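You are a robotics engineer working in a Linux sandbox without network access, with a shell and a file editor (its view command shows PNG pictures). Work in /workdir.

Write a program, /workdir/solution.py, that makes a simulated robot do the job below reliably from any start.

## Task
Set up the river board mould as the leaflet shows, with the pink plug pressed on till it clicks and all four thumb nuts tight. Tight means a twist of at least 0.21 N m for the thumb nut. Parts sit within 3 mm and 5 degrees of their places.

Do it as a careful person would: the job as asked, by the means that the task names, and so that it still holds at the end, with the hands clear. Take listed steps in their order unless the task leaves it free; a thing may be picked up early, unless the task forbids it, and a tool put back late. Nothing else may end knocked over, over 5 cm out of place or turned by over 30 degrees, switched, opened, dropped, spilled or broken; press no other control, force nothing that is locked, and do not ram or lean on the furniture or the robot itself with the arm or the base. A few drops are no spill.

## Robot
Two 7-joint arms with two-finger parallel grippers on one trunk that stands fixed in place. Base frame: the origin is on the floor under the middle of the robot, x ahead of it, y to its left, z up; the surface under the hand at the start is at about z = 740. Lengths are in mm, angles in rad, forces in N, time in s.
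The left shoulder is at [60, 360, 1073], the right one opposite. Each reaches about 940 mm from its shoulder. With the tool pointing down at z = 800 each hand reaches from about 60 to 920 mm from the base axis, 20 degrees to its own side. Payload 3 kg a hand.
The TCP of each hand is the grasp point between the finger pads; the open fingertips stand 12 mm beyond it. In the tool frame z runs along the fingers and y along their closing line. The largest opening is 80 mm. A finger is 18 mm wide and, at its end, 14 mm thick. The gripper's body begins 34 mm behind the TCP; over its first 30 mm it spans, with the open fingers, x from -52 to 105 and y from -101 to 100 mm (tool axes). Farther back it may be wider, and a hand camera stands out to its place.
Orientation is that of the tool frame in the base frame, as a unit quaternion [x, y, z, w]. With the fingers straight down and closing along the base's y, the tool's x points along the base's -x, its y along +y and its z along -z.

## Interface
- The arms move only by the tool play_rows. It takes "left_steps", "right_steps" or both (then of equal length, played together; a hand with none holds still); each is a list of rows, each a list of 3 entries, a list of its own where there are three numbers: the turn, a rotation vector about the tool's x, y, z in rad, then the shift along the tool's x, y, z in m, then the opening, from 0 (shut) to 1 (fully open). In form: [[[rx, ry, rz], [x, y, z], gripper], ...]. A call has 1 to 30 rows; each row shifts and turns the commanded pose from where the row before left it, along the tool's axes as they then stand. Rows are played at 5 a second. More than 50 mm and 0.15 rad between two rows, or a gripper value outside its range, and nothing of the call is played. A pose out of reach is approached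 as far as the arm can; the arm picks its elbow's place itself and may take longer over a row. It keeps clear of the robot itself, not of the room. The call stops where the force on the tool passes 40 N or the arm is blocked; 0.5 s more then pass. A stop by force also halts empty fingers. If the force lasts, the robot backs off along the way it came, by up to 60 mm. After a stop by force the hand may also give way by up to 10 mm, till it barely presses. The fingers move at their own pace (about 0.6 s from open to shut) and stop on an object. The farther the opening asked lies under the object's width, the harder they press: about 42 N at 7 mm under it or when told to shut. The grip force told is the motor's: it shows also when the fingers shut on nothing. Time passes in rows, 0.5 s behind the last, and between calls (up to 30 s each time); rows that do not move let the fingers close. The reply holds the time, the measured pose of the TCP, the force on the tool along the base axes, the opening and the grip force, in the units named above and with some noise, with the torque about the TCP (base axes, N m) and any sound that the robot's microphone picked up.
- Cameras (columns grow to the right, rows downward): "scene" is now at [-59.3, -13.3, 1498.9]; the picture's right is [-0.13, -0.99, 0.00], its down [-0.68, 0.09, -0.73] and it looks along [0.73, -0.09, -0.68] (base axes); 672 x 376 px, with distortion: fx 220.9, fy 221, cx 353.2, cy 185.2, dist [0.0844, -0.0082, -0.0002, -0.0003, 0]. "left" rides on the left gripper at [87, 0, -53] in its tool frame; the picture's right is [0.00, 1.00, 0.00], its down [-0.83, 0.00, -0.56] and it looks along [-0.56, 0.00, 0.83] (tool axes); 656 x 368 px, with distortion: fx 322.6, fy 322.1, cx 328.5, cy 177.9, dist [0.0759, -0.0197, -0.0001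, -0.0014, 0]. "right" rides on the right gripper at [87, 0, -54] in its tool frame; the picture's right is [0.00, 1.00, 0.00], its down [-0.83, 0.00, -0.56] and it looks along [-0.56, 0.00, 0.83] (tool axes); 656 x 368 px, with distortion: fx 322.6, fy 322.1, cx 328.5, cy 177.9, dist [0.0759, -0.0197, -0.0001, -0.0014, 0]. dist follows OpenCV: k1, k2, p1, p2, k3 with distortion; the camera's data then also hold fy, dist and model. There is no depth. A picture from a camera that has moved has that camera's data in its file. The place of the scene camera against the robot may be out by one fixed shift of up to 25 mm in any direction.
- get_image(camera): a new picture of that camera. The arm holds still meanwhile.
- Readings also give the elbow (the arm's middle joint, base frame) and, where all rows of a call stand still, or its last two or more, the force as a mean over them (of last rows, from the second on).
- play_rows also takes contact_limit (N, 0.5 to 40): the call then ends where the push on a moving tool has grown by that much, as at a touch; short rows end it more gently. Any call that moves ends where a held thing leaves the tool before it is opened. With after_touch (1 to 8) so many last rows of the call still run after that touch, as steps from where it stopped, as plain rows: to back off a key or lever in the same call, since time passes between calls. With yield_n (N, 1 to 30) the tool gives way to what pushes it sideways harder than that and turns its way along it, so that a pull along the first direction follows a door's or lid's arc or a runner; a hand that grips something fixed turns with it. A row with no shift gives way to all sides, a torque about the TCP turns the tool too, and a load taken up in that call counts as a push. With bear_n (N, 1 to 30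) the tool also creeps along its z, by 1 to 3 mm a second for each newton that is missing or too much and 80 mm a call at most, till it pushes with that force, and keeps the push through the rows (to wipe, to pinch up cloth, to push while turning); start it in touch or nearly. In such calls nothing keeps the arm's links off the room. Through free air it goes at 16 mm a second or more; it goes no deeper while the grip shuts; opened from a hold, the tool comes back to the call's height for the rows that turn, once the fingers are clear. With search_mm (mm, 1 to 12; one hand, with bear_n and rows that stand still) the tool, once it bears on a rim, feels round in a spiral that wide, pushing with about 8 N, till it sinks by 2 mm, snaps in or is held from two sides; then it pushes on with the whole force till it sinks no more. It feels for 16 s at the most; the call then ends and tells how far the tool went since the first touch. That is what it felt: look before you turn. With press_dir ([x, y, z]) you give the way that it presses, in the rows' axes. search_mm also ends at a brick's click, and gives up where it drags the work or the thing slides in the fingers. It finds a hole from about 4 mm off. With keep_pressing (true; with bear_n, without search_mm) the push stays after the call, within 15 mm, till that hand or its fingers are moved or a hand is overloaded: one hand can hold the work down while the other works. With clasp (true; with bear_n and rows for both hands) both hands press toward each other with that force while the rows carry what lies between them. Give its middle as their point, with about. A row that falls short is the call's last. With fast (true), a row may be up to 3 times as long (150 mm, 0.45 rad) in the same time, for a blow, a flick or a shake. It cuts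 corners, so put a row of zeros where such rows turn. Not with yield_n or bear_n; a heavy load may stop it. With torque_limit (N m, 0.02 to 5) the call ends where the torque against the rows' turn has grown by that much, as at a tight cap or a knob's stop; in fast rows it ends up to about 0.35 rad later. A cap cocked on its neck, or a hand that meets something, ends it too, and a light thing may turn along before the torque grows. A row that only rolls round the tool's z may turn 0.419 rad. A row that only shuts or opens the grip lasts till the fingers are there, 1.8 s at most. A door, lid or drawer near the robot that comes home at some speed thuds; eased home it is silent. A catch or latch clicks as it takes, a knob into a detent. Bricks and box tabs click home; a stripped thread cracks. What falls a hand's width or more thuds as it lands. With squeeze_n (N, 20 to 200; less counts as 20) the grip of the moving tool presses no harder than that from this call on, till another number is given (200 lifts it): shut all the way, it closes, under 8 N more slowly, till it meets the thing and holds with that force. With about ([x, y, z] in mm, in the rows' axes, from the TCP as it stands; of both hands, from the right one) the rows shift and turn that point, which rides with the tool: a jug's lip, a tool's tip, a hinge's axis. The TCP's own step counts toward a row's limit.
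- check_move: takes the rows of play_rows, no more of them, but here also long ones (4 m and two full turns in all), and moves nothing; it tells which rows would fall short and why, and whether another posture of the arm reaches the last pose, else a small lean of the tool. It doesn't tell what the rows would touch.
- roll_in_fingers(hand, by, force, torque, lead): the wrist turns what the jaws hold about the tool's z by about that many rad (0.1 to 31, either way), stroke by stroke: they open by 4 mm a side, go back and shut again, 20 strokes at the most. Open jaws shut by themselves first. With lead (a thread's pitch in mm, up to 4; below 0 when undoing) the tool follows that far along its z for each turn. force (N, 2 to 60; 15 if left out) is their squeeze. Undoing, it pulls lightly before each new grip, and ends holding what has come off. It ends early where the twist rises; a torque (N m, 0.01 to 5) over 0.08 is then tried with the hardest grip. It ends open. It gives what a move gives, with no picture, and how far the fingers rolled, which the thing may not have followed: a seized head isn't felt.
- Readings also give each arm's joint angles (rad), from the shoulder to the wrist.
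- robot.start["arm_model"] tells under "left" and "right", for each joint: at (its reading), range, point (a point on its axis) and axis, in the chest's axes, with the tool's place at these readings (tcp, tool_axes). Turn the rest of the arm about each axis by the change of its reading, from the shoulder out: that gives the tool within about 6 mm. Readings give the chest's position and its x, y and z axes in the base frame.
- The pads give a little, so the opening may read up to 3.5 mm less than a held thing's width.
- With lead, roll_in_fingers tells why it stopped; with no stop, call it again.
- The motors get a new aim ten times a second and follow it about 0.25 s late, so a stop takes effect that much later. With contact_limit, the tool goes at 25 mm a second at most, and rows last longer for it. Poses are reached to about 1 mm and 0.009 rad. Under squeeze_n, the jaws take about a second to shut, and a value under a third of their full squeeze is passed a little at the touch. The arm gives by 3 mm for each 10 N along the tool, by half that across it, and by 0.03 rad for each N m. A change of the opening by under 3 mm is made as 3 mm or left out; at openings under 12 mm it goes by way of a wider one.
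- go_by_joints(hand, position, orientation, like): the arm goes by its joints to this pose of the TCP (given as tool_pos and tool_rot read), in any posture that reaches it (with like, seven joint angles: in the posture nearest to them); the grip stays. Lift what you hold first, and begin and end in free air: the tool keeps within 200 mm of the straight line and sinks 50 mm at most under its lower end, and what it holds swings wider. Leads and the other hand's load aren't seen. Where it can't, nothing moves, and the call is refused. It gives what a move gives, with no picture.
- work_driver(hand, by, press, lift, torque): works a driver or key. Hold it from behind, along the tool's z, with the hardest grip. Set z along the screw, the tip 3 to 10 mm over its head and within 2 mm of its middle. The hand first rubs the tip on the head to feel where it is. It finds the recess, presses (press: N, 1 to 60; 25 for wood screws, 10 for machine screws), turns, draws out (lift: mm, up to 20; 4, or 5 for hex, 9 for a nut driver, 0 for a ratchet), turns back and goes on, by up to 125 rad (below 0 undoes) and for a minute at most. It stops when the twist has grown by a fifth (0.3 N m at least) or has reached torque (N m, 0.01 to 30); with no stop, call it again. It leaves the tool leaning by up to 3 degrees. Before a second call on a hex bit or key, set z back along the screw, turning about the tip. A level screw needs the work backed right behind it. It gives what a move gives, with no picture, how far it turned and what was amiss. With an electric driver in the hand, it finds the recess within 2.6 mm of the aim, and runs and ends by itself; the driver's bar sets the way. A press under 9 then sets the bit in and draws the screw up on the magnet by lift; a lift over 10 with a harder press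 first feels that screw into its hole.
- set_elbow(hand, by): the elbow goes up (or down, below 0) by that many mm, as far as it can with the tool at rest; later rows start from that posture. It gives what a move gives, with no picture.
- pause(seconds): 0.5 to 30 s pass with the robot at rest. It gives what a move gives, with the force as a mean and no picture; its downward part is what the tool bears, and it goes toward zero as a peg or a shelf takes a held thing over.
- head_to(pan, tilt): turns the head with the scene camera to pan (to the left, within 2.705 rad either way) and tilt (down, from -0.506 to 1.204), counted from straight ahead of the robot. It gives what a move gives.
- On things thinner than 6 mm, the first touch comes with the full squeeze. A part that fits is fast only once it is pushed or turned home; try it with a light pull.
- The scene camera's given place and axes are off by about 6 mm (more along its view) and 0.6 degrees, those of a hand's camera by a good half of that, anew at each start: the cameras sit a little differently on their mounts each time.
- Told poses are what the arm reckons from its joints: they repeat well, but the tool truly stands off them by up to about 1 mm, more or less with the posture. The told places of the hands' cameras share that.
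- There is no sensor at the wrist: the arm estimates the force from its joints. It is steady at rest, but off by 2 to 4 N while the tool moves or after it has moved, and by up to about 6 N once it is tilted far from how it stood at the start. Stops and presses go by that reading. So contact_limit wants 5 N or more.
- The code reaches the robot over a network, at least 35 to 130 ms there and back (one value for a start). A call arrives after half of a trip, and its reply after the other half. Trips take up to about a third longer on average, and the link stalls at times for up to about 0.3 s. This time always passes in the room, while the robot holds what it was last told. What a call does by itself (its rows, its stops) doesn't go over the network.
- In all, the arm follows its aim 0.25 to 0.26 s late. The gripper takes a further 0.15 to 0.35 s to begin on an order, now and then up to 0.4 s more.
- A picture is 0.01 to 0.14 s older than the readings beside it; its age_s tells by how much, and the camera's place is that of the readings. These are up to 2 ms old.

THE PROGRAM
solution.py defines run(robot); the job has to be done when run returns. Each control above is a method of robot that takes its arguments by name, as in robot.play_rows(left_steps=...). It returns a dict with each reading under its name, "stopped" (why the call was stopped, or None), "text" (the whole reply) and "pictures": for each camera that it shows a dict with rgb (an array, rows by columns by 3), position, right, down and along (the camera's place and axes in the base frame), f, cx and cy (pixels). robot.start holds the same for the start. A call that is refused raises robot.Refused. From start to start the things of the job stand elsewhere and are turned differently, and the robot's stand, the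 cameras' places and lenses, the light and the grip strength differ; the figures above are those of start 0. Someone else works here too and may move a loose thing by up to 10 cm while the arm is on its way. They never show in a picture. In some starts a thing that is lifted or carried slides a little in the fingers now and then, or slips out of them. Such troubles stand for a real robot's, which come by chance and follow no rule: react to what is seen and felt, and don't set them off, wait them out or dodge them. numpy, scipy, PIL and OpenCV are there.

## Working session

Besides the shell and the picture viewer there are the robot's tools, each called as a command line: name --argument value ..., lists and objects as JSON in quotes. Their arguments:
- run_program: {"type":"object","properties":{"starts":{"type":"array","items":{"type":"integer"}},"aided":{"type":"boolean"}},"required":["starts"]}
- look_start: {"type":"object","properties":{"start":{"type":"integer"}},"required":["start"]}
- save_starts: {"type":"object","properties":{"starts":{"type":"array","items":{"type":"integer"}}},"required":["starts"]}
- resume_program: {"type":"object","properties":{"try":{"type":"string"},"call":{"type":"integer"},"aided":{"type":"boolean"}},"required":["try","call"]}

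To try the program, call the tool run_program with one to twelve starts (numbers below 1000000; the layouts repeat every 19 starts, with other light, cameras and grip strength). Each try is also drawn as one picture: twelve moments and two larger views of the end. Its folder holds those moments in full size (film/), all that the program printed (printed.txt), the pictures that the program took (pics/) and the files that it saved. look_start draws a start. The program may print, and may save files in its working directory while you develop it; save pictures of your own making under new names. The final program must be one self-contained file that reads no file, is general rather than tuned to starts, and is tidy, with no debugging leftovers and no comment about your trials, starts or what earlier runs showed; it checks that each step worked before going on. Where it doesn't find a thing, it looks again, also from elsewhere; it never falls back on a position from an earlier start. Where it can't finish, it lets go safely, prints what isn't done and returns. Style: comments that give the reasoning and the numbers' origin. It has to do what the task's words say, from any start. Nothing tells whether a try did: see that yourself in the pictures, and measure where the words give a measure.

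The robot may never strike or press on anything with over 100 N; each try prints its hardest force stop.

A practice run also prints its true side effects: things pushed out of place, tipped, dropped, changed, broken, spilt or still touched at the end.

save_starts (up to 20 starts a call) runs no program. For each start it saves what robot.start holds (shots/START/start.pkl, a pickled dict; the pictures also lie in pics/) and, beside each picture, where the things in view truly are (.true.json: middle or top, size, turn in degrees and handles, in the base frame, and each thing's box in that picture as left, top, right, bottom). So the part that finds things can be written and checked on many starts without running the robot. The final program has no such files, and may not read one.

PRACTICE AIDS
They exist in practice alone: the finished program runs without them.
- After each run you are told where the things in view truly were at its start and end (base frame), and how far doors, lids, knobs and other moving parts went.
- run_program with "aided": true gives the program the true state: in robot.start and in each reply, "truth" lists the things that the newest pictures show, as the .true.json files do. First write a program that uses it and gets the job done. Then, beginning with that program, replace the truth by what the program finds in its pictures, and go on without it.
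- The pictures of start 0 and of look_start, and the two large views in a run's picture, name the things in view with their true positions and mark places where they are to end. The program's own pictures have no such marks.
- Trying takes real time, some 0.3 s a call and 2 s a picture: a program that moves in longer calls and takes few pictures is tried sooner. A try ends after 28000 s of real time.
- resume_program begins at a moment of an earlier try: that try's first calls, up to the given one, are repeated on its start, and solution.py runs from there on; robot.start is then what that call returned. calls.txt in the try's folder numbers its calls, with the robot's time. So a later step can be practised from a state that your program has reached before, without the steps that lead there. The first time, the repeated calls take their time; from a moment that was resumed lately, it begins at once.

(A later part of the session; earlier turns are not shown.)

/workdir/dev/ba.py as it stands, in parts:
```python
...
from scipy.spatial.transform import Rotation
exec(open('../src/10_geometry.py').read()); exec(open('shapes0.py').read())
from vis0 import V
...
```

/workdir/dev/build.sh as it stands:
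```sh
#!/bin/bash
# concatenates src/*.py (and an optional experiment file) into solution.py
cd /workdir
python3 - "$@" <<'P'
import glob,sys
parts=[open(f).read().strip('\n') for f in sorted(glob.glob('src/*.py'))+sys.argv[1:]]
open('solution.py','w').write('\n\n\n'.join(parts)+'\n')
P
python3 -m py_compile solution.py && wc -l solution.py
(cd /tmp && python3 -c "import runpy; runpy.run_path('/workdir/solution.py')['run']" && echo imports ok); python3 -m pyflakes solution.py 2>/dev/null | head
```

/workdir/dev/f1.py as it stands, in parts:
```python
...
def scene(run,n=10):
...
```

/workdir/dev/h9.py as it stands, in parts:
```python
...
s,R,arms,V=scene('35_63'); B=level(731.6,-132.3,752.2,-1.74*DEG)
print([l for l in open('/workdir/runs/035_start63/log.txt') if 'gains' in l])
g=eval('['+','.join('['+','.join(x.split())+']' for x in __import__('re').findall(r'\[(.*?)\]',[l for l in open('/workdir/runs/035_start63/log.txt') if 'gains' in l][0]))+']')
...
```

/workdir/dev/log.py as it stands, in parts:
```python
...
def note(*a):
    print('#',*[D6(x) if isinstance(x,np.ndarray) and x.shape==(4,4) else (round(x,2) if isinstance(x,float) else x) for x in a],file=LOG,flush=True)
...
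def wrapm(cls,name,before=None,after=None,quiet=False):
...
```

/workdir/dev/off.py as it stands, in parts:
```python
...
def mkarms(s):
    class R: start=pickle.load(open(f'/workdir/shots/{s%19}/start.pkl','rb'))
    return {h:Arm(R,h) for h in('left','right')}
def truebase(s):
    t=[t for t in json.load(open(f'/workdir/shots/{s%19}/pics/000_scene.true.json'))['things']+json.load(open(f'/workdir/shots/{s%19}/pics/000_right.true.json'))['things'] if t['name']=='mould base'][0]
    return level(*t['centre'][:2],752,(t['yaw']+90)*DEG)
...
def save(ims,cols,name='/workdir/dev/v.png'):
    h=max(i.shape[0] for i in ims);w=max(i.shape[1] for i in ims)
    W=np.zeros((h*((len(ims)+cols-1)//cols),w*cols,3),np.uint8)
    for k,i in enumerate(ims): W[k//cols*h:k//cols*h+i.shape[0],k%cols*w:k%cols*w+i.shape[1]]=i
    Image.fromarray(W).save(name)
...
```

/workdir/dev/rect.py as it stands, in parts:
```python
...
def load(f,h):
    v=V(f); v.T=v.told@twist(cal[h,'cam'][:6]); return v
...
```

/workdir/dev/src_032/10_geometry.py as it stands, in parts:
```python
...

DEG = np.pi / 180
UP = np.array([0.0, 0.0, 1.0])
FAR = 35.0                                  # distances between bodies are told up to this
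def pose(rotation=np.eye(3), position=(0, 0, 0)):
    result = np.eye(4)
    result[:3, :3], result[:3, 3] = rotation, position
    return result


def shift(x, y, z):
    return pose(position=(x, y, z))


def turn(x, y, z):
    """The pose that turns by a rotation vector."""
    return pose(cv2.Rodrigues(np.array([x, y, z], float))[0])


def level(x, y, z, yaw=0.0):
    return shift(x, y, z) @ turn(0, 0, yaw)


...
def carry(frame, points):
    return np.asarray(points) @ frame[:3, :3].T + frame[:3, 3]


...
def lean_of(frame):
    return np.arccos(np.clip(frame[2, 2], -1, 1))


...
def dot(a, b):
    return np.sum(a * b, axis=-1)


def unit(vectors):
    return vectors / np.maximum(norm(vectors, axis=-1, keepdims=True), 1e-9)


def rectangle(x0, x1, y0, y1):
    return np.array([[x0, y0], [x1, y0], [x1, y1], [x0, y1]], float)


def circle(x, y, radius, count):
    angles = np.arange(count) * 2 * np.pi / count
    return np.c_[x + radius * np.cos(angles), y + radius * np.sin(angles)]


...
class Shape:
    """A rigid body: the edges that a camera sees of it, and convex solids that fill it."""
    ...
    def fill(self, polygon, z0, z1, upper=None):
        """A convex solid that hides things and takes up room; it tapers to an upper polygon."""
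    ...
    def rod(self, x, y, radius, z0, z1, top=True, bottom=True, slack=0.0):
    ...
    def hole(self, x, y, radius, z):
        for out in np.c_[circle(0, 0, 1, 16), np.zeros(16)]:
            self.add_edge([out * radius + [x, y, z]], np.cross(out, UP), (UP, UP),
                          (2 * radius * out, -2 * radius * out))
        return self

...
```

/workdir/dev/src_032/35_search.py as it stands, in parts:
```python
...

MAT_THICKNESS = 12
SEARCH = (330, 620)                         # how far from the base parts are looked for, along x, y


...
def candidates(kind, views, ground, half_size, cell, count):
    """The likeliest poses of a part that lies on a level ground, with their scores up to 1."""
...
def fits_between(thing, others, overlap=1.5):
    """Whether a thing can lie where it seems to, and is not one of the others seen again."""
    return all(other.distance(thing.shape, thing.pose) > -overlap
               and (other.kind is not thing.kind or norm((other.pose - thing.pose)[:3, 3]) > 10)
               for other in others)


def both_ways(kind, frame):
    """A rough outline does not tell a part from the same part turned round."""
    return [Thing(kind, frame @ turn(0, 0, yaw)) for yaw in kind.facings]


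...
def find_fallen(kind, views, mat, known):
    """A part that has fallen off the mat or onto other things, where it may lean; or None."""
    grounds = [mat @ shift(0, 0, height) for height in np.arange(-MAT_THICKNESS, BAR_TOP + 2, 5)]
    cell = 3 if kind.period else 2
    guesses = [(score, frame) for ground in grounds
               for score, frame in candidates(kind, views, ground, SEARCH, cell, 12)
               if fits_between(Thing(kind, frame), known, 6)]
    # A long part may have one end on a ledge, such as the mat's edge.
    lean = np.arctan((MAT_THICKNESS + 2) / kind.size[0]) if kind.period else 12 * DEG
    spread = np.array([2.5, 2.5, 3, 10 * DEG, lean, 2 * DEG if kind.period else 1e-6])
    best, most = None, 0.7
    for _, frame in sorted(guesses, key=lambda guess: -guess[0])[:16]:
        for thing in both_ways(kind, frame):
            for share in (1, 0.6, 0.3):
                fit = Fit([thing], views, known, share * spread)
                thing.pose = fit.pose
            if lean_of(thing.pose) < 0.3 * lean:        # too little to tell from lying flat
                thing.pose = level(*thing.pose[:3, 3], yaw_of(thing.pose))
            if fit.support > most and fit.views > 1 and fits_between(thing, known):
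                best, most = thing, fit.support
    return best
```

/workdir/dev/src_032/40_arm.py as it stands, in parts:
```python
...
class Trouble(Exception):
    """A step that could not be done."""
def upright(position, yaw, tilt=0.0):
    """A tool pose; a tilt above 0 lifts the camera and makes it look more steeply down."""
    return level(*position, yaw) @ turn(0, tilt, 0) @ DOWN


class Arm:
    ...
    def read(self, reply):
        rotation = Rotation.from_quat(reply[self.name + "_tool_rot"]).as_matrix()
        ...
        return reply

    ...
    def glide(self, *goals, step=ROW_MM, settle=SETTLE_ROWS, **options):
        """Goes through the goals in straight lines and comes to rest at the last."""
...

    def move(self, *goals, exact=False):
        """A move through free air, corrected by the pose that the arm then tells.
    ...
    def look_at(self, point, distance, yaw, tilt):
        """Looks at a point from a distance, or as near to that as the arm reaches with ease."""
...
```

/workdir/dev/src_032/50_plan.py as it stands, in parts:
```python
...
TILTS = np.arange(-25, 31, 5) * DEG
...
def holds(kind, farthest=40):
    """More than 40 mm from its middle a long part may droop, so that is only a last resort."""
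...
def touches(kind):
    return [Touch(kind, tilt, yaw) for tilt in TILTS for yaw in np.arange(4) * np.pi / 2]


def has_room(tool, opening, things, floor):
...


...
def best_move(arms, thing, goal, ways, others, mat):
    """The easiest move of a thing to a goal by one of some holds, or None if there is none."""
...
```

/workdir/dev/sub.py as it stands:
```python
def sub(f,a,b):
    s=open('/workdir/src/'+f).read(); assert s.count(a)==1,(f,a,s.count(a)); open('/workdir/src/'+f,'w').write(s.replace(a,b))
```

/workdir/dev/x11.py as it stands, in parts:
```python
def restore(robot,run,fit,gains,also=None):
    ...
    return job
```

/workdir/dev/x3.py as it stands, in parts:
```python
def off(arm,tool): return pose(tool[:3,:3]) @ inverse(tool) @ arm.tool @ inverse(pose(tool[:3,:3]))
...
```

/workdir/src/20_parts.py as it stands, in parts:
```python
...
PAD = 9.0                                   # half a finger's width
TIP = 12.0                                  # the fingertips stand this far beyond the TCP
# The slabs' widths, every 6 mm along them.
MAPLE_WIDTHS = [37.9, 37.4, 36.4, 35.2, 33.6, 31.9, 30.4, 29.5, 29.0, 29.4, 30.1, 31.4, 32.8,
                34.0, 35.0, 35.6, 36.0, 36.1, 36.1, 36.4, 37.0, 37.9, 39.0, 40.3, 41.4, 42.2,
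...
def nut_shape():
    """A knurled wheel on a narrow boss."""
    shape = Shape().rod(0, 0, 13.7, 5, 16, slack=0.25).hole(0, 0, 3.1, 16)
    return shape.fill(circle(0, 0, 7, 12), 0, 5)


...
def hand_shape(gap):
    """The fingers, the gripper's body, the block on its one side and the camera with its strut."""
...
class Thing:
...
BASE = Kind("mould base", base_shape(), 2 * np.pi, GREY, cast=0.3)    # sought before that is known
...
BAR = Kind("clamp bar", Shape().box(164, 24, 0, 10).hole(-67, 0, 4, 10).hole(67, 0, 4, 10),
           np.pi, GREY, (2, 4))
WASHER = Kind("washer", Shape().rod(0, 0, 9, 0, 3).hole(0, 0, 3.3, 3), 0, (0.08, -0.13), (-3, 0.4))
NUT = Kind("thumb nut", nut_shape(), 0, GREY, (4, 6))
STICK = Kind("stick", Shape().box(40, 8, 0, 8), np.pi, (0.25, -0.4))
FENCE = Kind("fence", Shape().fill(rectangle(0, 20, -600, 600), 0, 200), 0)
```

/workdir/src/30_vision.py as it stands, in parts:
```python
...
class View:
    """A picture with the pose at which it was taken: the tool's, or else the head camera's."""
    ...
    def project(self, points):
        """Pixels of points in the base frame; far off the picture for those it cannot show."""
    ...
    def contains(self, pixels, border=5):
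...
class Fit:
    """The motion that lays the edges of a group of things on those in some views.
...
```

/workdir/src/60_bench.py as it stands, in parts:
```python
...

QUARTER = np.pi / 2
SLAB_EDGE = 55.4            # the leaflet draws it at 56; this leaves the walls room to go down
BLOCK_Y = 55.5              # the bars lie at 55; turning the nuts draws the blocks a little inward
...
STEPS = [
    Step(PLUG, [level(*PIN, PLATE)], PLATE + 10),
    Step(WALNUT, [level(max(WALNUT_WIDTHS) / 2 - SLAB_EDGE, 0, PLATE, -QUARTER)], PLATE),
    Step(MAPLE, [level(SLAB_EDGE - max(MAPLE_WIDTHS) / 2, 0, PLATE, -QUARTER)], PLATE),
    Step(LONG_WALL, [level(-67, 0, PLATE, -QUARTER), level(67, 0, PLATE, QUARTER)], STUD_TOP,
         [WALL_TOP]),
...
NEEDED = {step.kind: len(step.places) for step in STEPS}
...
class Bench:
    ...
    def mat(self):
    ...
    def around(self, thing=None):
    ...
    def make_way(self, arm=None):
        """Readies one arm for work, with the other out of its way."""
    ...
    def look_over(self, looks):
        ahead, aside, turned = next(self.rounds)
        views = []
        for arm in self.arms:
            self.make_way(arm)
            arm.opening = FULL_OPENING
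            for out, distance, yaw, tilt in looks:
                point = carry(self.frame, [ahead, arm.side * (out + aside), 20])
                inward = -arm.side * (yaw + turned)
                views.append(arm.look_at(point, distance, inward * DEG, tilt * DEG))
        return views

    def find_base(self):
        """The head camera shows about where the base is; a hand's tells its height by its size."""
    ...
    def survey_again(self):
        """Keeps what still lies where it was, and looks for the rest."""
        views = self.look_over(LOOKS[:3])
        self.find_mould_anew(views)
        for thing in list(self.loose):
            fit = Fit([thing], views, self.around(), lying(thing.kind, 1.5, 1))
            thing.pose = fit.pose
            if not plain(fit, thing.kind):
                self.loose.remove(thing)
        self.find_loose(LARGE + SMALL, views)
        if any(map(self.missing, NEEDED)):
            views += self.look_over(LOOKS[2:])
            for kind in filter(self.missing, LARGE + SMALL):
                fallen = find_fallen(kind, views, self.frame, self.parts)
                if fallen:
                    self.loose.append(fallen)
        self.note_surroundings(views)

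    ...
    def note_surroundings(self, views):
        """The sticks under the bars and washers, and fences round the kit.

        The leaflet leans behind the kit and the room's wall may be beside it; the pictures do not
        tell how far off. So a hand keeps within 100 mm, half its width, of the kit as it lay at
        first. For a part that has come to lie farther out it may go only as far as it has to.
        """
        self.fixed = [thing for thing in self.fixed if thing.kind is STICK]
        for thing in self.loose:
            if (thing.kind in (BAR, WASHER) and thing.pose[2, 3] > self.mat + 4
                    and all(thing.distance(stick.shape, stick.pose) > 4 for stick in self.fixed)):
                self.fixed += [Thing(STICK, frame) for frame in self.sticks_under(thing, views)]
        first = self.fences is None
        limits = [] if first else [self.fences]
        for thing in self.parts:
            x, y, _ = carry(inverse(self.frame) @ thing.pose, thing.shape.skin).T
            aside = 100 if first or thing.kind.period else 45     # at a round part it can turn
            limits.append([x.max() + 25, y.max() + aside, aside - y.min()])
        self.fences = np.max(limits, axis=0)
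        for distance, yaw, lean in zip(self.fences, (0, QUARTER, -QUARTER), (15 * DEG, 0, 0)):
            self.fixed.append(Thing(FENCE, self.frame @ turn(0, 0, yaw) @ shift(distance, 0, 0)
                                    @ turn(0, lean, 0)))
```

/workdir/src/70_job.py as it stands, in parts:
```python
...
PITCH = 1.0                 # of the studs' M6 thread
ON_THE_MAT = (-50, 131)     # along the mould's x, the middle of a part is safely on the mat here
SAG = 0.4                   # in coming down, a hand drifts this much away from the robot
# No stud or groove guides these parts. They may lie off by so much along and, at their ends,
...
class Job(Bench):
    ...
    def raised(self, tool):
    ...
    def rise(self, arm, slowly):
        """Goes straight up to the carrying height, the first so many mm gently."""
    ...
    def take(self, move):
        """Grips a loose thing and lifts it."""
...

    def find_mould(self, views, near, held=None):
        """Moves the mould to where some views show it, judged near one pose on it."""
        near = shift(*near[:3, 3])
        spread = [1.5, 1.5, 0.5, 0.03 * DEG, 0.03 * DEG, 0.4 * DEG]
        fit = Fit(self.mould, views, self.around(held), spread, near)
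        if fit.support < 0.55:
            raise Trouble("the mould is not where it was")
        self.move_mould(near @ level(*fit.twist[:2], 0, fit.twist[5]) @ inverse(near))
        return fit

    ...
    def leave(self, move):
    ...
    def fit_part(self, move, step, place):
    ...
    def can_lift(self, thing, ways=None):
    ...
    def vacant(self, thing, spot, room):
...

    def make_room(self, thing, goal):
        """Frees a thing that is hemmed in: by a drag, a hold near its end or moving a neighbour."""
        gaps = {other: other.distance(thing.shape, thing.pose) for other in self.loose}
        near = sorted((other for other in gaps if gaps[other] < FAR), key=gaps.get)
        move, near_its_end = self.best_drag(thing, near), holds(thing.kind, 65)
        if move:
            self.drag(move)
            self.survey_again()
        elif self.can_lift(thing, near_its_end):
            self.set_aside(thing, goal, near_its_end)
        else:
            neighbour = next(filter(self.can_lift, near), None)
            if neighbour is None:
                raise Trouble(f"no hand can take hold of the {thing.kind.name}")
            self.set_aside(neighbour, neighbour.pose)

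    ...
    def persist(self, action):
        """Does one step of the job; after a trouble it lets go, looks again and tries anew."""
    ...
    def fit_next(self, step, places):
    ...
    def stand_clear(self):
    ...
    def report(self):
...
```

View /workdir/dev/v.png

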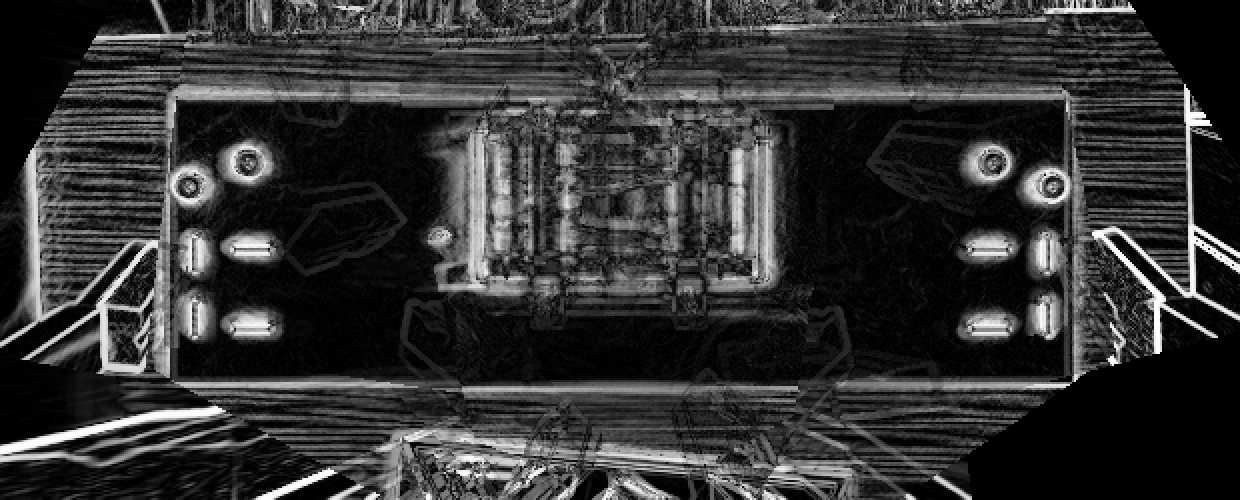

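```bash
cd /workdir; cp -r src dev/src_035; python3 - <<'E'
exec(open('dev/sub.py').read())
sub('35_search.py','''            if fit.support > most and fit.views > 1 and fits_between(thing, known):
                best, most = thing, fit.support
    return best
''','''            if fit.support > most and fit.views > 1 and can_rest(thing, mat, known):
                best, most = thing, fit.support
    return best


def find_on_rim(kind, views, mat, known):
    """A washer or nut that stands on its rim on the mat, where it shows as a blot; or None."""
    radius, thickness = kind.size[0] / 2, kind.size[2]
    ground = mat @ shift(np.mean(ON_THE_MAT), 0, radius - thickness / 2)
    blots = [frame for _, frame in candidates(kind, views, ground, (110, 430), 2, 200)
             if fits_between(Thing(kind, frame), known, 0)]
    best, most = None, 0.7
    for blot, yaw in itertools.product(blots[:8], np.arange(12) * 30 * DEG):
        middle = level(*blot[:2, 3], mat[2, 3] + radius, yaw)
        thing = Thing(kind, middle @ turn(0, QUARTER, 0) @ shift(0, 0, -thickness / 2))
        fit = Fit([thing], views, known, [3, 3, 0.5, 1e-3, 1e-3, 10 * DEG], middle)
        if fit.support > most and fit.views > 2:
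            best, most = Thing(kind, fit.pose), fit.support
    return best
''')
sub('35_search.py','''def both_ways(kind, frame):
''','''def can_rest(thing, mat, others):
    """Whether something bears a thing up; a part that the leaflet pictures would seem to float."""
    low = carry(thing.pose, thing.shape.skin)[:, 2].min() < mat[2, 3] + STICK.size[2] + 2
    return fits_between(thing, others) and (low or not fits_between(thing, others, -4))


def both_ways(kind, frame):
''')
sub('35_search.py','''MAT_THICKNESS = 12
''','''MAT_THICKNESS = 12
ON_THE_MAT = (-50, 131)                     # along the mould's x, a part's middle is well on it
''')
sub('70_job.py','''ON_THE_MAT = (-50, 131)     # along the mould's x, the middle of a part is safely on the mat here
''','')
sub('60_bench.py','''QUARTER = np.pi / 2
''','')
sub('10_geometry.py','''DEG = np.pi / 180
''','''DEG, QUARTER = np.pi / 180, np.pi / 2
''')
sub('50_plan.py','np.arange(4) * np.pi / 2','np.arange(4) * QUARTER')
sub('60_bench.py','''                fallen = find_fallen(kind, views, self.frame, self.parts)
''','''                fallen = (kind in (WASHER, NUT) and find_on_rim(kind, views, self.frame, self.parts)
                          or find_fallen(kind, views, self.frame, self.parts))
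''')
sub('60_bench.py','''                views.append(arm.look_at(point, distance, inward * DEG, tilt * DEG))
        return views
''','''                views.append(arm.look_at(point, distance, inward * DEG, tilt * DEG))
        self.make_way()
        return views
''')
sub('20_parts.py','''    shape = Shape().rod(0, 0, 13.7, 5, 16, slack=0.25).hole(0, 0, 3.1, 16)
    return shape.fill(circle(0, 0, 7, 12), 0, 5)
''','''    shape = Shape().rod(0, 0, 13.7, 5, 16, slack=0.25).hole(0, 0, 3.1, 16)
    return shape.rod(0, 0, 7, 0, 5, top=False, slack=0.25)
''')
sub('70_job.py','''    def make_room(self, thing, goal):
''','''    def push_over(self, thing):
        """Tips a part off its rim onto its underside. A washer may fall either way.

        The shut fingers start 6 mm off its face, above its middle, and push 10 mm: twice as far
        as a nut has to be tipped before it falls.
        """
        radius, options = thing.kind.size[0] / 2, []
        for side in (1, -1) if thing.kind is WASHER else (1,):
            out = side * unit(thing.pose[:3, 2] * [1, 1, 0])
            face = carry(thing.pose, [0, 0, thing.kind.size[2] * (side > 0)]) + 0.4 * radius * UP
            if not self.vacant(thing, shift(*-2 * radius * out) @ thing.pose, 0):
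                continue
            for arm, quarters, tilt in itertools.product(self.arms, range(4), TILTS[1:-1]):
                hand = upright(face, np.arctan2(out[1], out[0]) + quarters * QUARTER, tilt)
                hand = hand @ shift(0, 0, -TIP)
                behind = dot(face - carry(hand, FINGERTIPS), out).max()
                ends = [shift(*(behind + far) * out) @ hand for far in (6, -10)]
                strain = arm.strain(np.array(ends + [self.raised(ends[0])])).max()
                if (strain < 1 and has_room(ends[0], 0, self.around(), self.mat)
                        and has_room(ends[1], 0, self.around(thing), self.mat)):
                    options.append((strain + abs(tilt) / (15 * DEG), arm, ends))
        if not options:
            raise Trouble(f"no hand can lay the {thing.kind.name} flat")
        _, arm, (start, end) = min(options, key=lambda option: option[0])
        self.make_way(arm)
        arm.opening = 0
        arm.move(self.raised(start), shift(0, 0, 28) @ start)
        if not arm.glide(start, step=4, contact_limit=8):
            arm.glide(end, step=2, contact_limit=8)
        self.rise(arm, 16)
        self.loose.remove(thing)
        self.survey_again()

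    def make_room(self, thing, goal):
''')
sub('20_parts.py','''# The slabs' widths, every 6 mm along them.
''','''FINGERTIPS = np.c_[rectangle(-PAD, PAD, -14.5, 14.5), np.full(4, TIP)]   # their corners when shut
# The slabs' widths, every 6 mm along them.
''')
sub('70_job.py','''            if move:
                self.fit_part(move, step, places[number])
                del places[number]
                return
            if self.can_lift(thing):
''','''            if lean_of(thing.pose) > 60 * DEG:
                self.push_over(thing)
            elif move:
                self.fit_part(move, step, places[number])
                del places[number]
                return
            elif self.can_lift(thing):
''')
E
awk 'length>100' src/*.py
cat > dev/h11.py <<'E'
exec(open('/workdir/dev/h9.py').read().split('for k in last')[0])
K={k.name:k for k in [BASE,STICK,FENCE,*NEEDED]}
f=[f for f in R['fits'] if f['by']=='lies_at'][-1]
known=[Thing(K[n],p) for n,p in f['others']+f['group'] if n not in('washer','fence','stick')]
_F=Fit.__init__; S=[]
def F(s,*a): _F(s,*a); S.append(s.support*(s.views>2))
Fit.__init__=F
for k in last:
    views=[V[i]() for i in range(k,k+12)]
    for kind in(WASHER,NUT):
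        S.clear(); t0=time.time(); t=find_on_rim(kind,views,B,known); print(kind.name,t and carry(t.pose,[0,0,1.5]).round(1),t and t.pose[:3,2],np.reshape(S,(-1,12)).max(axis=1),'%.0fs'%(time.time()-t0))
# the boss's outline in ordinary fits of nuts
new=NUT.shape; old=Shape().rod(0,0,13.7,5,16,slack=0.25).hole(0,0,3.1,16).fill(circle(0,0,7,12),0,5)
for run in('35_64','35_60'):
    s,R,arms,V=scene(run); idx={r['id']:i for i,r in enumerate(R['views'])}; out=[]
    for f in R['fits']:
        if f['group'][0][0]!='thumb nut': continue
        r=[]
        for sh in(old,new):
            t=Thing(NUT,f['group'][0][1]); t.shape=NUT.shape=sh
            r.append(Fit([t],[V[idx[i]]() for i,_,_ in f['views']],[Thing(K[n],p) for n,p in f['others']],f['spread'],f['frame']))
        out.append((r[1].support-r[0].support,norm((r[1].twist-r[0].twist)[:3])))
    out=np.array(out); print(run,len(out),out.min(axis=0),np.median(out,axis=0),out.max(axis=0))
E
python3 dev/h11.py
```

```text
['# gains [1.02 1.03 1.04] [1.15 1.16 1.16]\n']
washer None None [0.   0.62 0.65 0.   0.62 0.56 0.54 0.49] 9s
thumb nut None None [0.24 0.27 0.08 0.17 0.07 0.16 0.   0.08] 14s
washer [853.3 287.  761.1] [ 0.  1. -0.] [0.61 0.8  0.58 0.82 0.62 0.64 0.78 0.55] 9s
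thumb nut None None [0.23 0.26 0.22 0.23 0.08 0.24 0.11 0.21] 14s
washer None None [0.62 0.48 0.   0.5  0.6  0.61 0.64 0.53] 8s
thumb nut None None [0.08 0.26 0.14 0.16 0.06 0.21 0.12 0.11] 13s
washer [808.5 288.6 761.2] [ 0.01  1.   -0.  ] [0.7  0.71 0.58 0.82 0.77 0.62 0.59 0.42] 9s
thumb nut None None [0.23 0.25 0.14 0.2  0.24 0.08 0.11 0.11] 14s
35_64 40 [-0.02  0.  ] [0.   0.01] [0.02 0.43]
35_60 42 [-0.03  0.  ] [0.   0.01] [0.03 0.4 ]
```

```bash
cd /workdir; python3 - <<'E'
exec(open('dev/sub.py').read())
sub('60_bench.py','''                fallen = (kind in (WASHER, NUT) and find_on_rim(kind, views, self.frame, self.parts)
                          or find_fallen(kind, views, self.frame, self.parts))
''','''                fallen = (find_on_rim(kind, views, self.frame, self.around())
                          if kind in (WASHER, NUT) else None)
                fallen = fallen or find_fallen(kind, views, self.frame, self.parts)
''')
s=open('dev/h11.py').read().split('# the boss')[0].replace("('washer','fence','stick')","('washer',)")
open('dev/h11.py','w').write(s)
E
python3 dev/h11.py
```

```text
['# gains [1.02 1.03 1.04] [1.15 1.16 1.16]\n']
washer [ 761.2 -311.5  761.2] [-1.   -0.07 -0.  ] [0.81 0.15 0.04 0.2  0.24 0.17 0.49 0.22] 12s
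thumb nut None None [0.24 0.27 0.08 0.17 0.07 0.16 0.   0.08] 15s
washer [ 761.4 -311.7  761. ] [ 0.99  0.12 -0.  ] [0.32 0.91 0.06 0.5  0.49 0.16 0.09 0.51] 12s
thumb nut None None [0.23 0.26 0.22 0.23 0.08 0.24 0.11 0.21] 16s
washer [ 761.5 -312.4  761. ] [ 0.99  0.11 -0.  ] [0.82 0.25 0.05 0.09 0.04 0.05 0.   0.36] 11s
thumb nut None None [0.08 0.26 0.14 0.16 0.06 0.21 0.12 0.11] 15s
washer [ 761.1 -311.5  761.3] [1.   0.07 0.  ] [0.84 0.32 0.09 0.45 0.52 0.1  0.09 0.19] 13s
thumb nut None None [0.23 0.25 0.14 0.2  0.24 0.08 0.11 0.11] 16s
```

```bash
cd /workdir; awk '$1>=361 && $1<=364' runs/035_start63/calls.txt; awk '/^362 /{exit} /fit .* find_mould/{l=$0} END{print l}' runs/035_start63/log.txt | cut -c1-60
cat >> dev/x3.py <<'E'
wrapm(Job,'push_over',before=lambda s,t:note('==== PUSH',t.kind.name,(inverse(s.frame)@t.pose)[:3,3],t.pose[:3,2]))
E
cat > dev/x12.py <<'E'
def onrim(job,x,y,yaw):
    nut=min((t for t in job.loose if t.kind is NUT),key=lambda t:t.pose[1,3]*(1 if y<0 else -1))
    m=best_move(job.arms,nut,nut.pose,[h for h in holds(NUT) if abs(h.tilt+25*DEG)<.01],job.around(nut),job.mat); job.take(m); a=m.arm
    tool=upright(carry(job.frame,[x,y,100]),yaw*DEG,50*DEG); a.move(job.raised(a.aim),job.raised(tool))
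    low=carry(tool@m.held,NUT.shape.skin)[:,2].min(); tool=shift(0,0,job.mat+.5-low)@tool
    note('room',carry(tool,hand_shape(33).skin)[:,2].min()-job.mat); tool=shift(0,0,max(0,job.mat+1-carry(tool,hand_shape(33).skin)[:,2].min()))@tool
    a.move(shift(0,0,15)@tool); a.glide(tool,step=2,contact_limit=8); job.leave(m); job.doubtful=True
def _run(robot):
    R=pickle.load(open('/workdir/runs/035_start63/rec.pkl','rb')); k=max(i for i,f in enumerate(R['fits']) if f['by']=='find_mould' and f['views'][-1][0]<362)
    job=restore(robot,'035_start63',k,([1.02,1.03,1.04],[1.15,1.16,1.16])); job.doubtful=True
    for step in STEPS[-2:]:
        places=list(step.places)
        if step.kind is NUT:
            onrim(job,0,-280,200); onrim(job,-20,230,-130)
        while places: job.persist(lambda: job.fit_next(step,places))
    job.persist(job.inspect); job.stand_clear(); print(job.report())
E
dev/build.sh dev/log.py dev/x3.py dev/x11.py dev/x12.py
```

```text
361 733.1 s get_image
362 736.3 s play_rows
363 738.3 s play_rows
364 738.5 s get_image
  fit 135 find_mould mould base 12 sup 0.98 [-0.04  0.16  0.
1919 solution.py
imports ok
```

resume_program --try "035_start63" --call 362

```text
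start 63: the program crashed; ended at 1295 s after 201 calls; force stops 0; side effects: none; picture: runs/036_start63/film.png
truly, at the start (base frame, mm): mould base middle [732.0, -133.0, 792.0], turned -92.0 degrees; long wall middle [782.0, 51.0, 770.0], turned 178.0 degrees; end wall middle [856.0, 178.0, 770.0], turned -92.0 degrees; walnut slab middle [759.0, 115.0, 762.0], turned -2.0 degrees; press block middle [706.0, 183.0, 760.0], turned -92.0 degrees; clamp bar middle [833.0, 234.0, 765.0], turned -92.0 degrees; long wall middle [771.0, -320.0, 770.0], turned -2.0 degrees; end wall middle [837.0, -451.0, 770.0], turned -92.0 degrees; maple slab middle [744.0, -383.0, 762.0], turned 178.0 degrees; press block middle [687.0, -447.0, 760.0], turned -92.0 degrees; clamp bar middle [811.0, -506.0, 765.0], turned -92.0 degrees; thick washer middle [800.0, 293.0, 761.0], turned -92.0 degrees; thick washer middle [865.0, 291.0, 761.0], turned -92.0 degrees; thick washer middle [774.0, -563.0, 761.0], turned -92.0 degrees; thick washer middle [839.0, -565.0, 761.0], turned -92.0 degrees; thumb nut middle [705.0, 240.0, 760.0], turned -2.0 degrees
truly, at the end (base frame, mm): mould base middle [732.0, -133.0, 792.0], turned -92.0 degrees; long wall middle [664.0, -130.0, 790.0], turned -91.0 degrees; end wall middle [735.0, -17.0, 790.0], turned -92.0 degrees; walnut slab middle [697.0, -133.0, 782.0], turned -92.0 degrees; press block middle [732.0, -77.0, 800.0], turned -92.0 degrees; clamp bar middle [733.0, -78.0, 813.0], turned -91.0 degrees; long wall middle [799.0, -134.0, 790.0], turned 88.0 degrees; end wall middle [728.0, -249.0, 790.0], turned -92.0 degrees; maple slab middle [767.0, -135.0, 782.0], turned 88.0 degrees; press block middle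 [730.0, -189.0, 800.0], turned -92.0 degrees; clamp bar middle [729.0, -188.0, 813.0], turned -92.0 degrees; thick washer middle [666.0, -76.0, 819.0], turned -121.0 degrees; thick washer middle [663.0, -186.0, 819.0], turned -137.0 degrees; thick washer middle [752.0, -313.0, 753.0], turned -108.0 degrees; thick washer middle [797.0, -190.0, 819.0], turned -59.0 degrees; thumb nut middle [705.0, 240.0, 760.0], turned -2.0 degrees
Trying again: no hand can take hold of the washer.
Trying again: no hand can take hold of the washer.
Trying again: no hand can take hold of the washer.
Trying again: no hand can take hold of the washer.
Trying again: no hand can take hold of the washer.
Trying again: no hand can take hold of the washer.
Traceback (most recent call last):
  File "solution.py", line 1876, in run
    try: _run(Logged(robot))
         ~~~~^^^^^^^^^^^^^^^
  File "solution.py", line 1918, in _run
    while places: job.persist(lambda: job.fit_next(step,places))
                  ~~~~~~~~~~~^^^^^^^^^^^^^^^^^^^^^^^^^^^^^^^^^^^
  File "solution.py", line 1733, in persist
    return action()
  File "solution.py", line 1918, in <lambda>
    while places: job.persist(lambda: job.fit_next(step,places))
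                                      ~~~~~~~~~~~~^^^^^^^^^^^^^
  File "solution.py", line 1752, in fit_next
    self.make_room(thing, self.frame @ places[number])
    ~~~~~~~~~~~~~~^^^^^^^^^^^^^^^^^^^^^^^^^^^^^^^^^^^^
  File "solution.py", line 1846, in g
    try: r=f(s,*a,**k)
           ~^^^^^^^^^^
  File "solution.py", line 1705, in make_room
    raise Trouble(f"no hand can take hold of the {thing.kind.name}")
<run_path>.Trouble: no hand can take hold of the washer
```

```bash
cd /workdir; grep "^#    \|PUSH" runs/036_start63/log.txt | sed 's/fenc.*//; s/thum\[[^]]*\] //g' | cut -c1-230 | head -5; L=$(grep -n PUSH runs/036_start63/log.txt | cut -d: -f1); sed -n "$((L+1)),$((L+6))p" runs/036_start63/log.txt | sed 's/  */ /g' | cut -c1-130
cat > dev/h12.py <<'E'
__name__='x'; exec(open('/workdir/dev/off.py').read())
j=Job.__new__(Job); j.arms=list(mkarms(63).values())[::-1]; B=truebase(63); j.fixed=[]; j.loose=[]
j.mould=[Thing(BASE,B)]+[Thing(st.kind,B@p) for st in STEPS[:-2] for p in st.places]
for z in(0,-.6,.6):
  for y in (-150,-160,-170,-179,-190,-200,-220):
    out=''
    for x in range(-50,131,15):
        t=Thing(WASHER,B@level(x,y,z)); m=j.can_lift(t); out+='.' if not m else '%d'%(abs(m.hold.tilt)/DEG/5+.1)
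    print(z,y,out)
E
python3 dev/h12.py
```

```text
#    wash[120,-428,9,0] wash[121,428,9,0] wash[56,428,9,0] wash[34,-179,9,3] stic[51,370,0,90] stic[131,370,0,90] stic[50,-371,0,90] stic[130,-371,0,90] stic[54,-429,0,0] stic[119,-429,0,0] stic[120,428,0,0] stic[55,428,0,0] stic[
# ==== PUSH washer [  33.84 -178.77    8.73] [ 1.    0.03 -0.  ]
#    wash[25,-179,0,0] stic[51,370,0,90] stic[131,370,0,90] stic[50,-371,0,90] stic[130,-371,0,90] stic[54,-429,0,0] stic[119,-429,0,0] stic[120,428,0,0] stic[55,428,0,0] stic[36,-181,0,94] 
#    wash[25,-179,0,0] stic[50,370,0,90] stic[130,370,0,90] stic[51,-371,0,90] stic[131,-371,0,90] stic[54,-429,0,0] stic[120,-429,0,0] stic[119,428,0,0] stic[54,428,0,0] stic[36,-181,0,94] 
#    wash[25,-179,1,0] stic[50,370,0,90] stic[130,370,0,90] stic[50,-371,0,90] stic[130,-371,0,90] stic[54,-429,0,0] stic[119,-429,0,0] stic[119,428,0,0] stic[54,428,0,0] stic[36,-182,0,94] 
90 play {left: 20} t 935.1 [ 443. 451.6 1035.1] F [ 0.9 0.2 -1.7] J [ 0.1 -0.4 -0.3] gap 23.8 0.0 
91 play {left: 3} t 936.3 [ 440.6 450. 1033.2] F [ 1.7 0.9 -1.8] J [ 0.1 -0.5 -0.3] gap 23.8 0.1 
92 play {right: 18} t 940.6 [ 782.9 -310.2 804.5] F [ 1.1 -0.1 -0.7] J [0.1 0.9 0. ] gap 0.0 32.8 
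93 play {right: 9, contact_limit: 8} t 943.0 [ 782.8 -310.5 776.6] F [ 0.5 -0.3 -0.3] J [0.1 0.9 0. ] gap 0.0 32.5 
94 play {right: 11, contact_limit: 8} t 945.8 [ 766.9 -311.2 776.5] F [ 2. -0.4 1.3] J [0.1 0.9 0. ] gap 0.0 32.1 
95 play {right: 9} t 948.2 [ 766.7 -311. 886.9] F [-1.1 -2.5 -0.2] J [ 0.1 0.7 -0. ] gap 0.0 32.6 
0 -150 .........4123
0 -160 3333333332023
0 -170 0000000000023
0 -179 0000000000023
0 -190 0000000000022
0 -200 0000000000022
0 -220 0000000000012
-0.6 -150 .........4123
-0.6 -160 3333333332023
-0.6 -170 0000000000023
-0.6 -179 0000000000023
-0.6 -190 0000000000022
-0.6 -200 0000000000022
-0.6 -220 0000000000012
0.6 -150 .........4123
0.6 -160 3333333332023
0.6 -170 0000000000023
0.6 -179 0000000000023
0.6 -190 0000000000022
0.6 -200 0000000000022
0.6 -220 0000000000012
```

```bash
cd /workdir; python3 - <<'E'
exec(open('dev/sub.py').read())
sub('60_bench.py','''            if (thing.kind in (BAR, WASHER) and thing.pose[2, 3] > self.mat + 4
                    and all(''','''            height = thing.pose[2, 3] - self.mat - STICK.size[2]
            if (thing.kind in (BAR, WASHER) and abs(height) < 3 and lean_of(thing.pose) < 2 * DEG
                    and all(''')
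E
awk 'length>100' src/*.py; dev/build.sh dev/log.py dev/x3.py dev/x11.py dev/x12.py
```

```text
1920 solution.py
imports ok
```

resume_program --try "035_start63" --call 362

```text
start 63: the program crashed; ended at 1561 s after 284 calls; force stops 0; side effects: none; picture: runs/037_start63/film.png
truly, at the start (base frame, mm): mould base middle [732.0, -133.0, 792.0], turned -92.0 degrees; long wall middle [782.0, 51.0, 770.0], turned 178.0 degrees; end wall middle [856.0, 178.0, 770.0], turned -92.0 degrees; walnut slab middle [759.0, 115.0, 762.0], turned -2.0 degrees; press block middle [706.0, 183.0, 760.0], turned -92.0 degrees; clamp bar middle [833.0, 234.0, 765.0], turned -92.0 degrees; long wall middle [771.0, -320.0, 770.0], turned -2.0 degrees; end wall middle [837.0, -451.0, 770.0], turned -92.0 degrees; maple slab middle [744.0, -383.0, 762.0], turned 178.0 degrees; press block middle [687.0, -447.0, 760.0], turned -92.0 degrees; clamp bar middle [811.0, -506.0, 765.0], turned -92.0 degrees; thick washer middle [800.0, 293.0, 761.0], turned -92.0 degrees; thick washer middle [865.0, 291.0, 761.0], turned -92.0 degrees; thick washer middle [774.0, -563.0, 761.0], turned -92.0 degrees; thick washer middle [839.0, -565.0, 761.0], turned -92.0 degrees; thumb nut middle [705.0, 240.0, 760.0], turned -2.0 degrees
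truly, at the end (base frame, mm): mould base middle [732.0, -133.0, 792.0], turned -92.0 degrees; long wall middle [664.0, -130.0, 790.0], turned -91.0 degrees; end wall middle [735.0, -17.0, 790.0], turned -92.0 degrees; walnut slab middle [697.0, -133.0, 782.0], turned -92.0 degrees; press block middle [732.0, -78.0, 800.0], turned -92.0 degrees; clamp bar middle [733.0, -78.0, 813.0], turned -91.0 degrees; long wall middle [799.0, -134.0, 790.0], turned 88.0 degrees; end wall middle [728.0, -249.0, 790.0], turned -92.0 degrees; maple slab middle [767.0, -135.0, 782.0], turned 88.0 degrees; press block middle [730.0, -189.0, 800.0], turned -92.0 degrees; clamp bar middle [729.0, -188.0, 813.0], turned -92.0 degrees; thick washer middle [666.0, -76.0, 819.0], turned -122.0 degrees; thick washer middle [663.0, -186.0, 819.0], turned -109.0 degrees; thick washer middle [739.0, -142.0, 773.0], turned 104.0 degrees; thick washer middle [797.0, -191.0, 819.0], turned -60.0 degrees; thumb nut middle [705.0, 240.0, 760.0], turned -2.0 degrees
Trying again: no washer is to be seen.
Trying again: no washer is to be seen.
Trying again: no washer is to be seen.
Trying again: no washer is to be seen.
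Trying again: no washer is to be seen.
Trying again: no hand can lay the washer flat.
Traceback (most recent call last):
  File "solution.py", line 1877, in run
    try: _run(Logged(robot))
         ~~~~^^^^^^^^^^^^^^^
  File "solution.py", line 1919, in _run
    while places: job.persist(lambda: job.fit_next(step,places))
                  ~~~~~~~~~~~^^^^^^^^^^^^^^^^^^^^^^^^^^^^^^^^^^^
  File "solution.py", line 1734, in persist
    return action()
  File "solution.py", line 1919, in <lambda>
    while places: job.persist(lambda: job.fit_next(step,places))
                                      ~~~~~~~~~~~~^^^^^^^^^^^^^
  File "solution.py", line 1743, in fit_next
    thing, number, move = self.choose(step.kind, places)
                          ~~~~~~~~~~~^^^^^^^^^^^^^^^^^^^
  File "solution.py", line 1847, in g
    try: r=f(s,*a,**k)
           ~^^^^^^^^^^
  File "solution.py", line 1597, in choose
    raise Trouble(f"no {kind.name} is to be seen")
<run_path>.Trouble: no washer is to be seen
```

```bash
cd /workdir; grep -n "====\|TROUBLE\|lowered\|left the tool\|thud" runs/037_start63/log.txt | sed 's/  */ /g' | cut -c1-150 | head -30
```

```text
35:# ==== washer [ 55. 428.] -> [-67. 55.] left [0. 0. 9.] [-31.68 0. -0. ] 66.87
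68:# lowered True rise 9.9 [-0.18 -0.52 0.24 -0.18 0.38 0.23]
71:# ==== washer [ 120. -427.] -> [ 67. -55.] right [-1.9 0. 8.59] [ 13.34 -0. -15. ] 96.82
101:# lowered True rise 7.57 [-0.13 -0.58 0.8 -0.17 -0.08 -0.13]
104:# ==== washer [122. 427.] -> [-67. -55.] left [-1.9 0. 8.59] [-46.69 0. -15. ] 118.13
135:# lowered True rise 7.57 [-0.42 -0.16 -0.28 -0.08 0.16 0.12]
138:# TROUBLE choose no washer is to be seen
177:# TROUBLE choose no washer is to be seen
214:# TROUBLE choose no washer is to be seen
247:# TROUBLE choose no washer is to be seen
279:# TROUBLE choose no washer is to be seen
315:# ==== PUSH washer [ 21.33 -140.3 9.1 ] [ 0.05 1. -0. ]
316:# TROUBLE push_over no hand can lay the washer flat
351:# TROUBLE choose no washer is to be seen
```

```bash
cd /workdir; sed -n 1,6p runs/037_start63/log.txt | sed 's/  */ /g' | cut -c1-150; sed -n 1,3p runs/036_start63/log.txt | sed 's/  */ /g' | cut -c1-150; grep "^#    " runs/037_start63/log.txt | head -2 | sed 's/stic.*//' | cut -c1-200
cat > dev/h13.py <<'E'
# crops round base-frame points in a run's pictures, straight from the files
exec(open('/workdir/dev/off.py').read())
run=sys.argv[1]; ims=[]; fs=[f for f in sorted(glob.glob('/workdir/runs/%s/pics/*t.json'%run))]
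for P in sys.argv[4:]:
    n=0
    for f in fs[int(sys.argv[2]):]:
        p=json.load(open(f)); p['rgb']=np.array(Image.open(f[:-4]+'png').convert('RGB')); v=View(None,p); c=v.project(np.array(eval(P),float))
        if v.contains(c,32) and n<int(sys.argv[3]):
            x,y=c.astype(int); im=cv2.resize(p['rgb'][y-32:y+32,x-32:x+32],None,fx=3,fy=3,interpolation=cv2.INTER_CUBIC); cv2.putText(im,f.split('/')[-1][:5],(2,14),0,.5,(255,255,0)); ims.append(im); n+=1
save(ims,int(sys.argv[3]))
E
python3 dev/h13.py 037_start63 0 7 762,-313,760 739,-142,773
```

```text
1 paus {seconds: 0.5} t 738.9 [ 749.7 -149.5 886.7] F [ 0.3 0. -0.3] J [0.1 0.7 0.2] gap 16.1 42.8 
2 play {right: 10} t 741.5 [ 715.6 -433.3 974.4] F [ 0. -0.6 -0.2] J [-0.2 0.5 0.1] gap 80.1 0.1 
3 image right
4 play {right: 15} t 745.3 [ 760.7 -509.8 974.1] F [ 0.3 -0.5 -0.7] J [-0.4 0.6 0.3] gap 80.1 0.0 
5 image right
6 play {right: 13} t 748.7 [ 758. -302.4 980.3] F [ 0.5 -0.9 -1.4] J [-0.4 0.5 0.6] gap 80.1 0.0 
1 paus {seconds: 0.5} t 737.4 [ 756.9 -281.1 886.5] F [ 0.5 -1. -0.7] J [-0. 0.7 0.2] gap 0.0 29.1 
2 play {right: 7} t 739.5 [ 715.8 -432.7 975.2] F [ 0.2 0.3 -1.6] J [-0.2 0.5 0.1] gap 80.1 0.0 
3 image right
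#    thum[-15,431,0,0] thum[-38,372,0,0] thum[-39,-372,0,0] thum[-16,-431,0,0] wash[119,-428,8,0] wash[121,428,8,0] wash[55,428,8,0] 
#    thum[-15,431,0,0] thum[-38,372,0,0] thum[-38,-372,1,0] thum[-15,-430,1,0] 
```

View /workdir/dev/v.png

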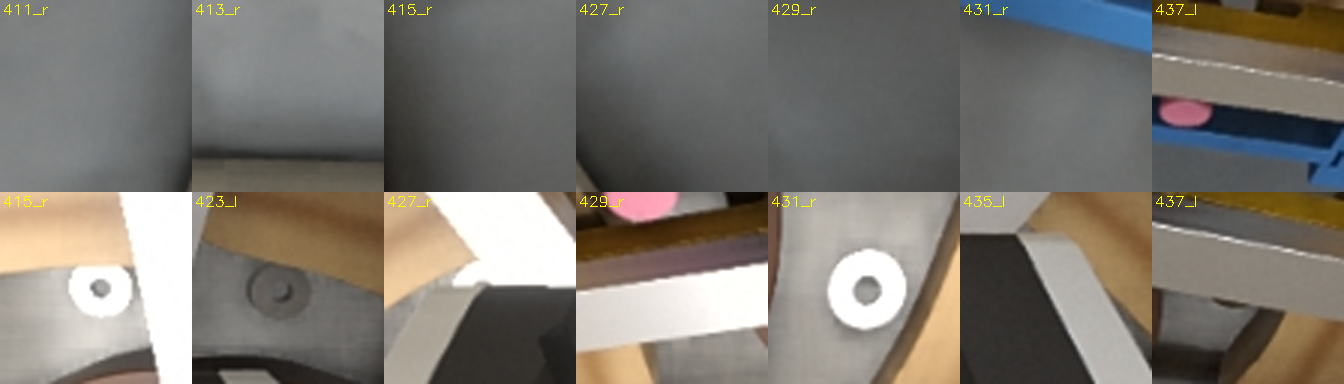

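```bash
cd /workdir; python3 - <<'E'
exec(open('dev/sub.py').read())
sub('35_search.py','''        if fit.support > most and fit.views > 2:
            best, most = Thing(kind, fit.pose), fit.support
''','''        thing.pose = fit.pose
        if fit.support > most and fit.views > 2 and fits_between(thing, known, -2):
            best, most = thing, fit.support
''')
E
awk 'length>100' src/*.py; dev/build.sh dev/log.py dev/x3.py dev/x11.py dev/x12.py
```

```text
1921 solution.py
imports ok
```

resume_program --try "035_start63" --call 364

```text
start 63: the program crashed; ended at 1570 s after 272 calls; force stops 0; side effects: none; picture: runs/038_start63/film.png
truly, at the start (base frame, mm): mould base middle [732.0, -133.0, 792.0], turned -92.0 degrees; long wall middle [782.0, 51.0, 770.0], turned 178.0 degrees; end wall middle [856.0, 178.0, 770.0], turned -92.0 degrees; walnut slab middle [759.0, 115.0, 762.0], turned -2.0 degrees; press block middle [706.0, 183.0, 760.0], turned -92.0 degrees; clamp bar middle [833.0, 234.0, 765.0], turned -92.0 degrees; long wall middle [771.0, -320.0, 770.0], turned -2.0 degrees; end wall middle [837.0, -451.0, 770.0], turned -92.0 degrees; maple slab middle [744.0, -383.0, 762.0], turned 178.0 degrees; press block middle [687.0, -447.0, 760.0], turned -92.0 degrees; clamp bar middle [811.0, -506.0, 765.0], turned -92.0 degrees; thick washer middle [800.0, 293.0, 761.0], turned -92.0 degrees; thick washer middle [865.0, 291.0, 761.0], turned -92.0 degrees; thick washer middle [774.0, -563.0, 761.0], turned -92.0 degrees; thick washer middle [839.0, -565.0, 761.0], turned -92.0 degrees; thumb nut middle [705.0, 240.0, 760.0], turned -2.0 degrees
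truly, at the end (base frame, mm): mould base middle [732.0, -133.0, 792.0], turned -92.0 degrees; long wall middle [664.0, -130.0, 790.0], turned -91.0 degrees; end wall middle [735.0, -17.0, 790.0], turned -92.0 degrees; walnut slab middle [697.0, -133.0, 782.0], turned -92.0 degrees; press block middle [732.0, -78.0, 800.0], turned -92.0 degrees; clamp bar middle [733.0, -78.0, 813.0], turned -91.0 degrees; long wall middle [799.0, -134.0, 790.0], turned 88.0 degrees; end wall middle [728.0, -249.0, 790.0], turned -92.0 degrees; maple slab middle [767.0, -135.0, 782.0], turned 88.0 degrees; press block middle [730.0, -189.0, 800.0], turned -92.0 degrees; clamp bar middle [729.0, -188.0, 813.0], turned -92.0 degrees; thick washer middle [666.0, -76.0, 819.0], turned -122.0 degrees; thick washer middle [663.0, -186.0, 819.0], turned -134.0 degrees; thick washer middle [732.0, -158.0, 773.0], turned -139.0 degrees; thick washer middle [797.0, -190.0, 819.0], turned -60.0 degrees; thumb nut middle [705.0, 240.0, 760.0], turned -2.0 degrees
Trying again: no washer is to be seen.
Trying again: no washer is to be seen.
Trying again: no washer is to be seen.
Trying again: no washer is to be seen.
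Trying again: no washer is to be seen.
Trying again: no washer is to be seen.
Traceback (most recent call last):
  File "solution.py", line 1878, in run
    try: _run(Logged(robot))
         ~~~~^^^^^^^^^^^^^^^
  File "solution.py", line 1920, in _run
    while places: job.persist(lambda: job.fit_next(step,places))
                  ~~~~~~~~~~~^^^^^^^^^^^^^^^^^^^^^^^^^^^^^^^^^^^
  File "solution.py", line 1735, in persist
    return action()
  File "solution.py", line 1920, in <lambda>
    while places: job.persist(lambda: job.fit_next(step,places))
                                      ~~~~~~~~~~~~^^^^^^^^^^^^^
  File "solution.py", line 1744, in fit_next
    thing, number, move = self.choose(step.kind, places)
                          ~~~~~~~~~~~^^^^^^^^^^^^^^^^^^^
  File "solution.py", line 1848, in g
    try: r=f(s,*a,**k)
           ~^^^^^^^^^^
  File "solution.py", line 1598, in choose
    raise Trouble(f"no {kind.name} is to be seen")
<run_path>.Trouble: no washer is to be seen
```

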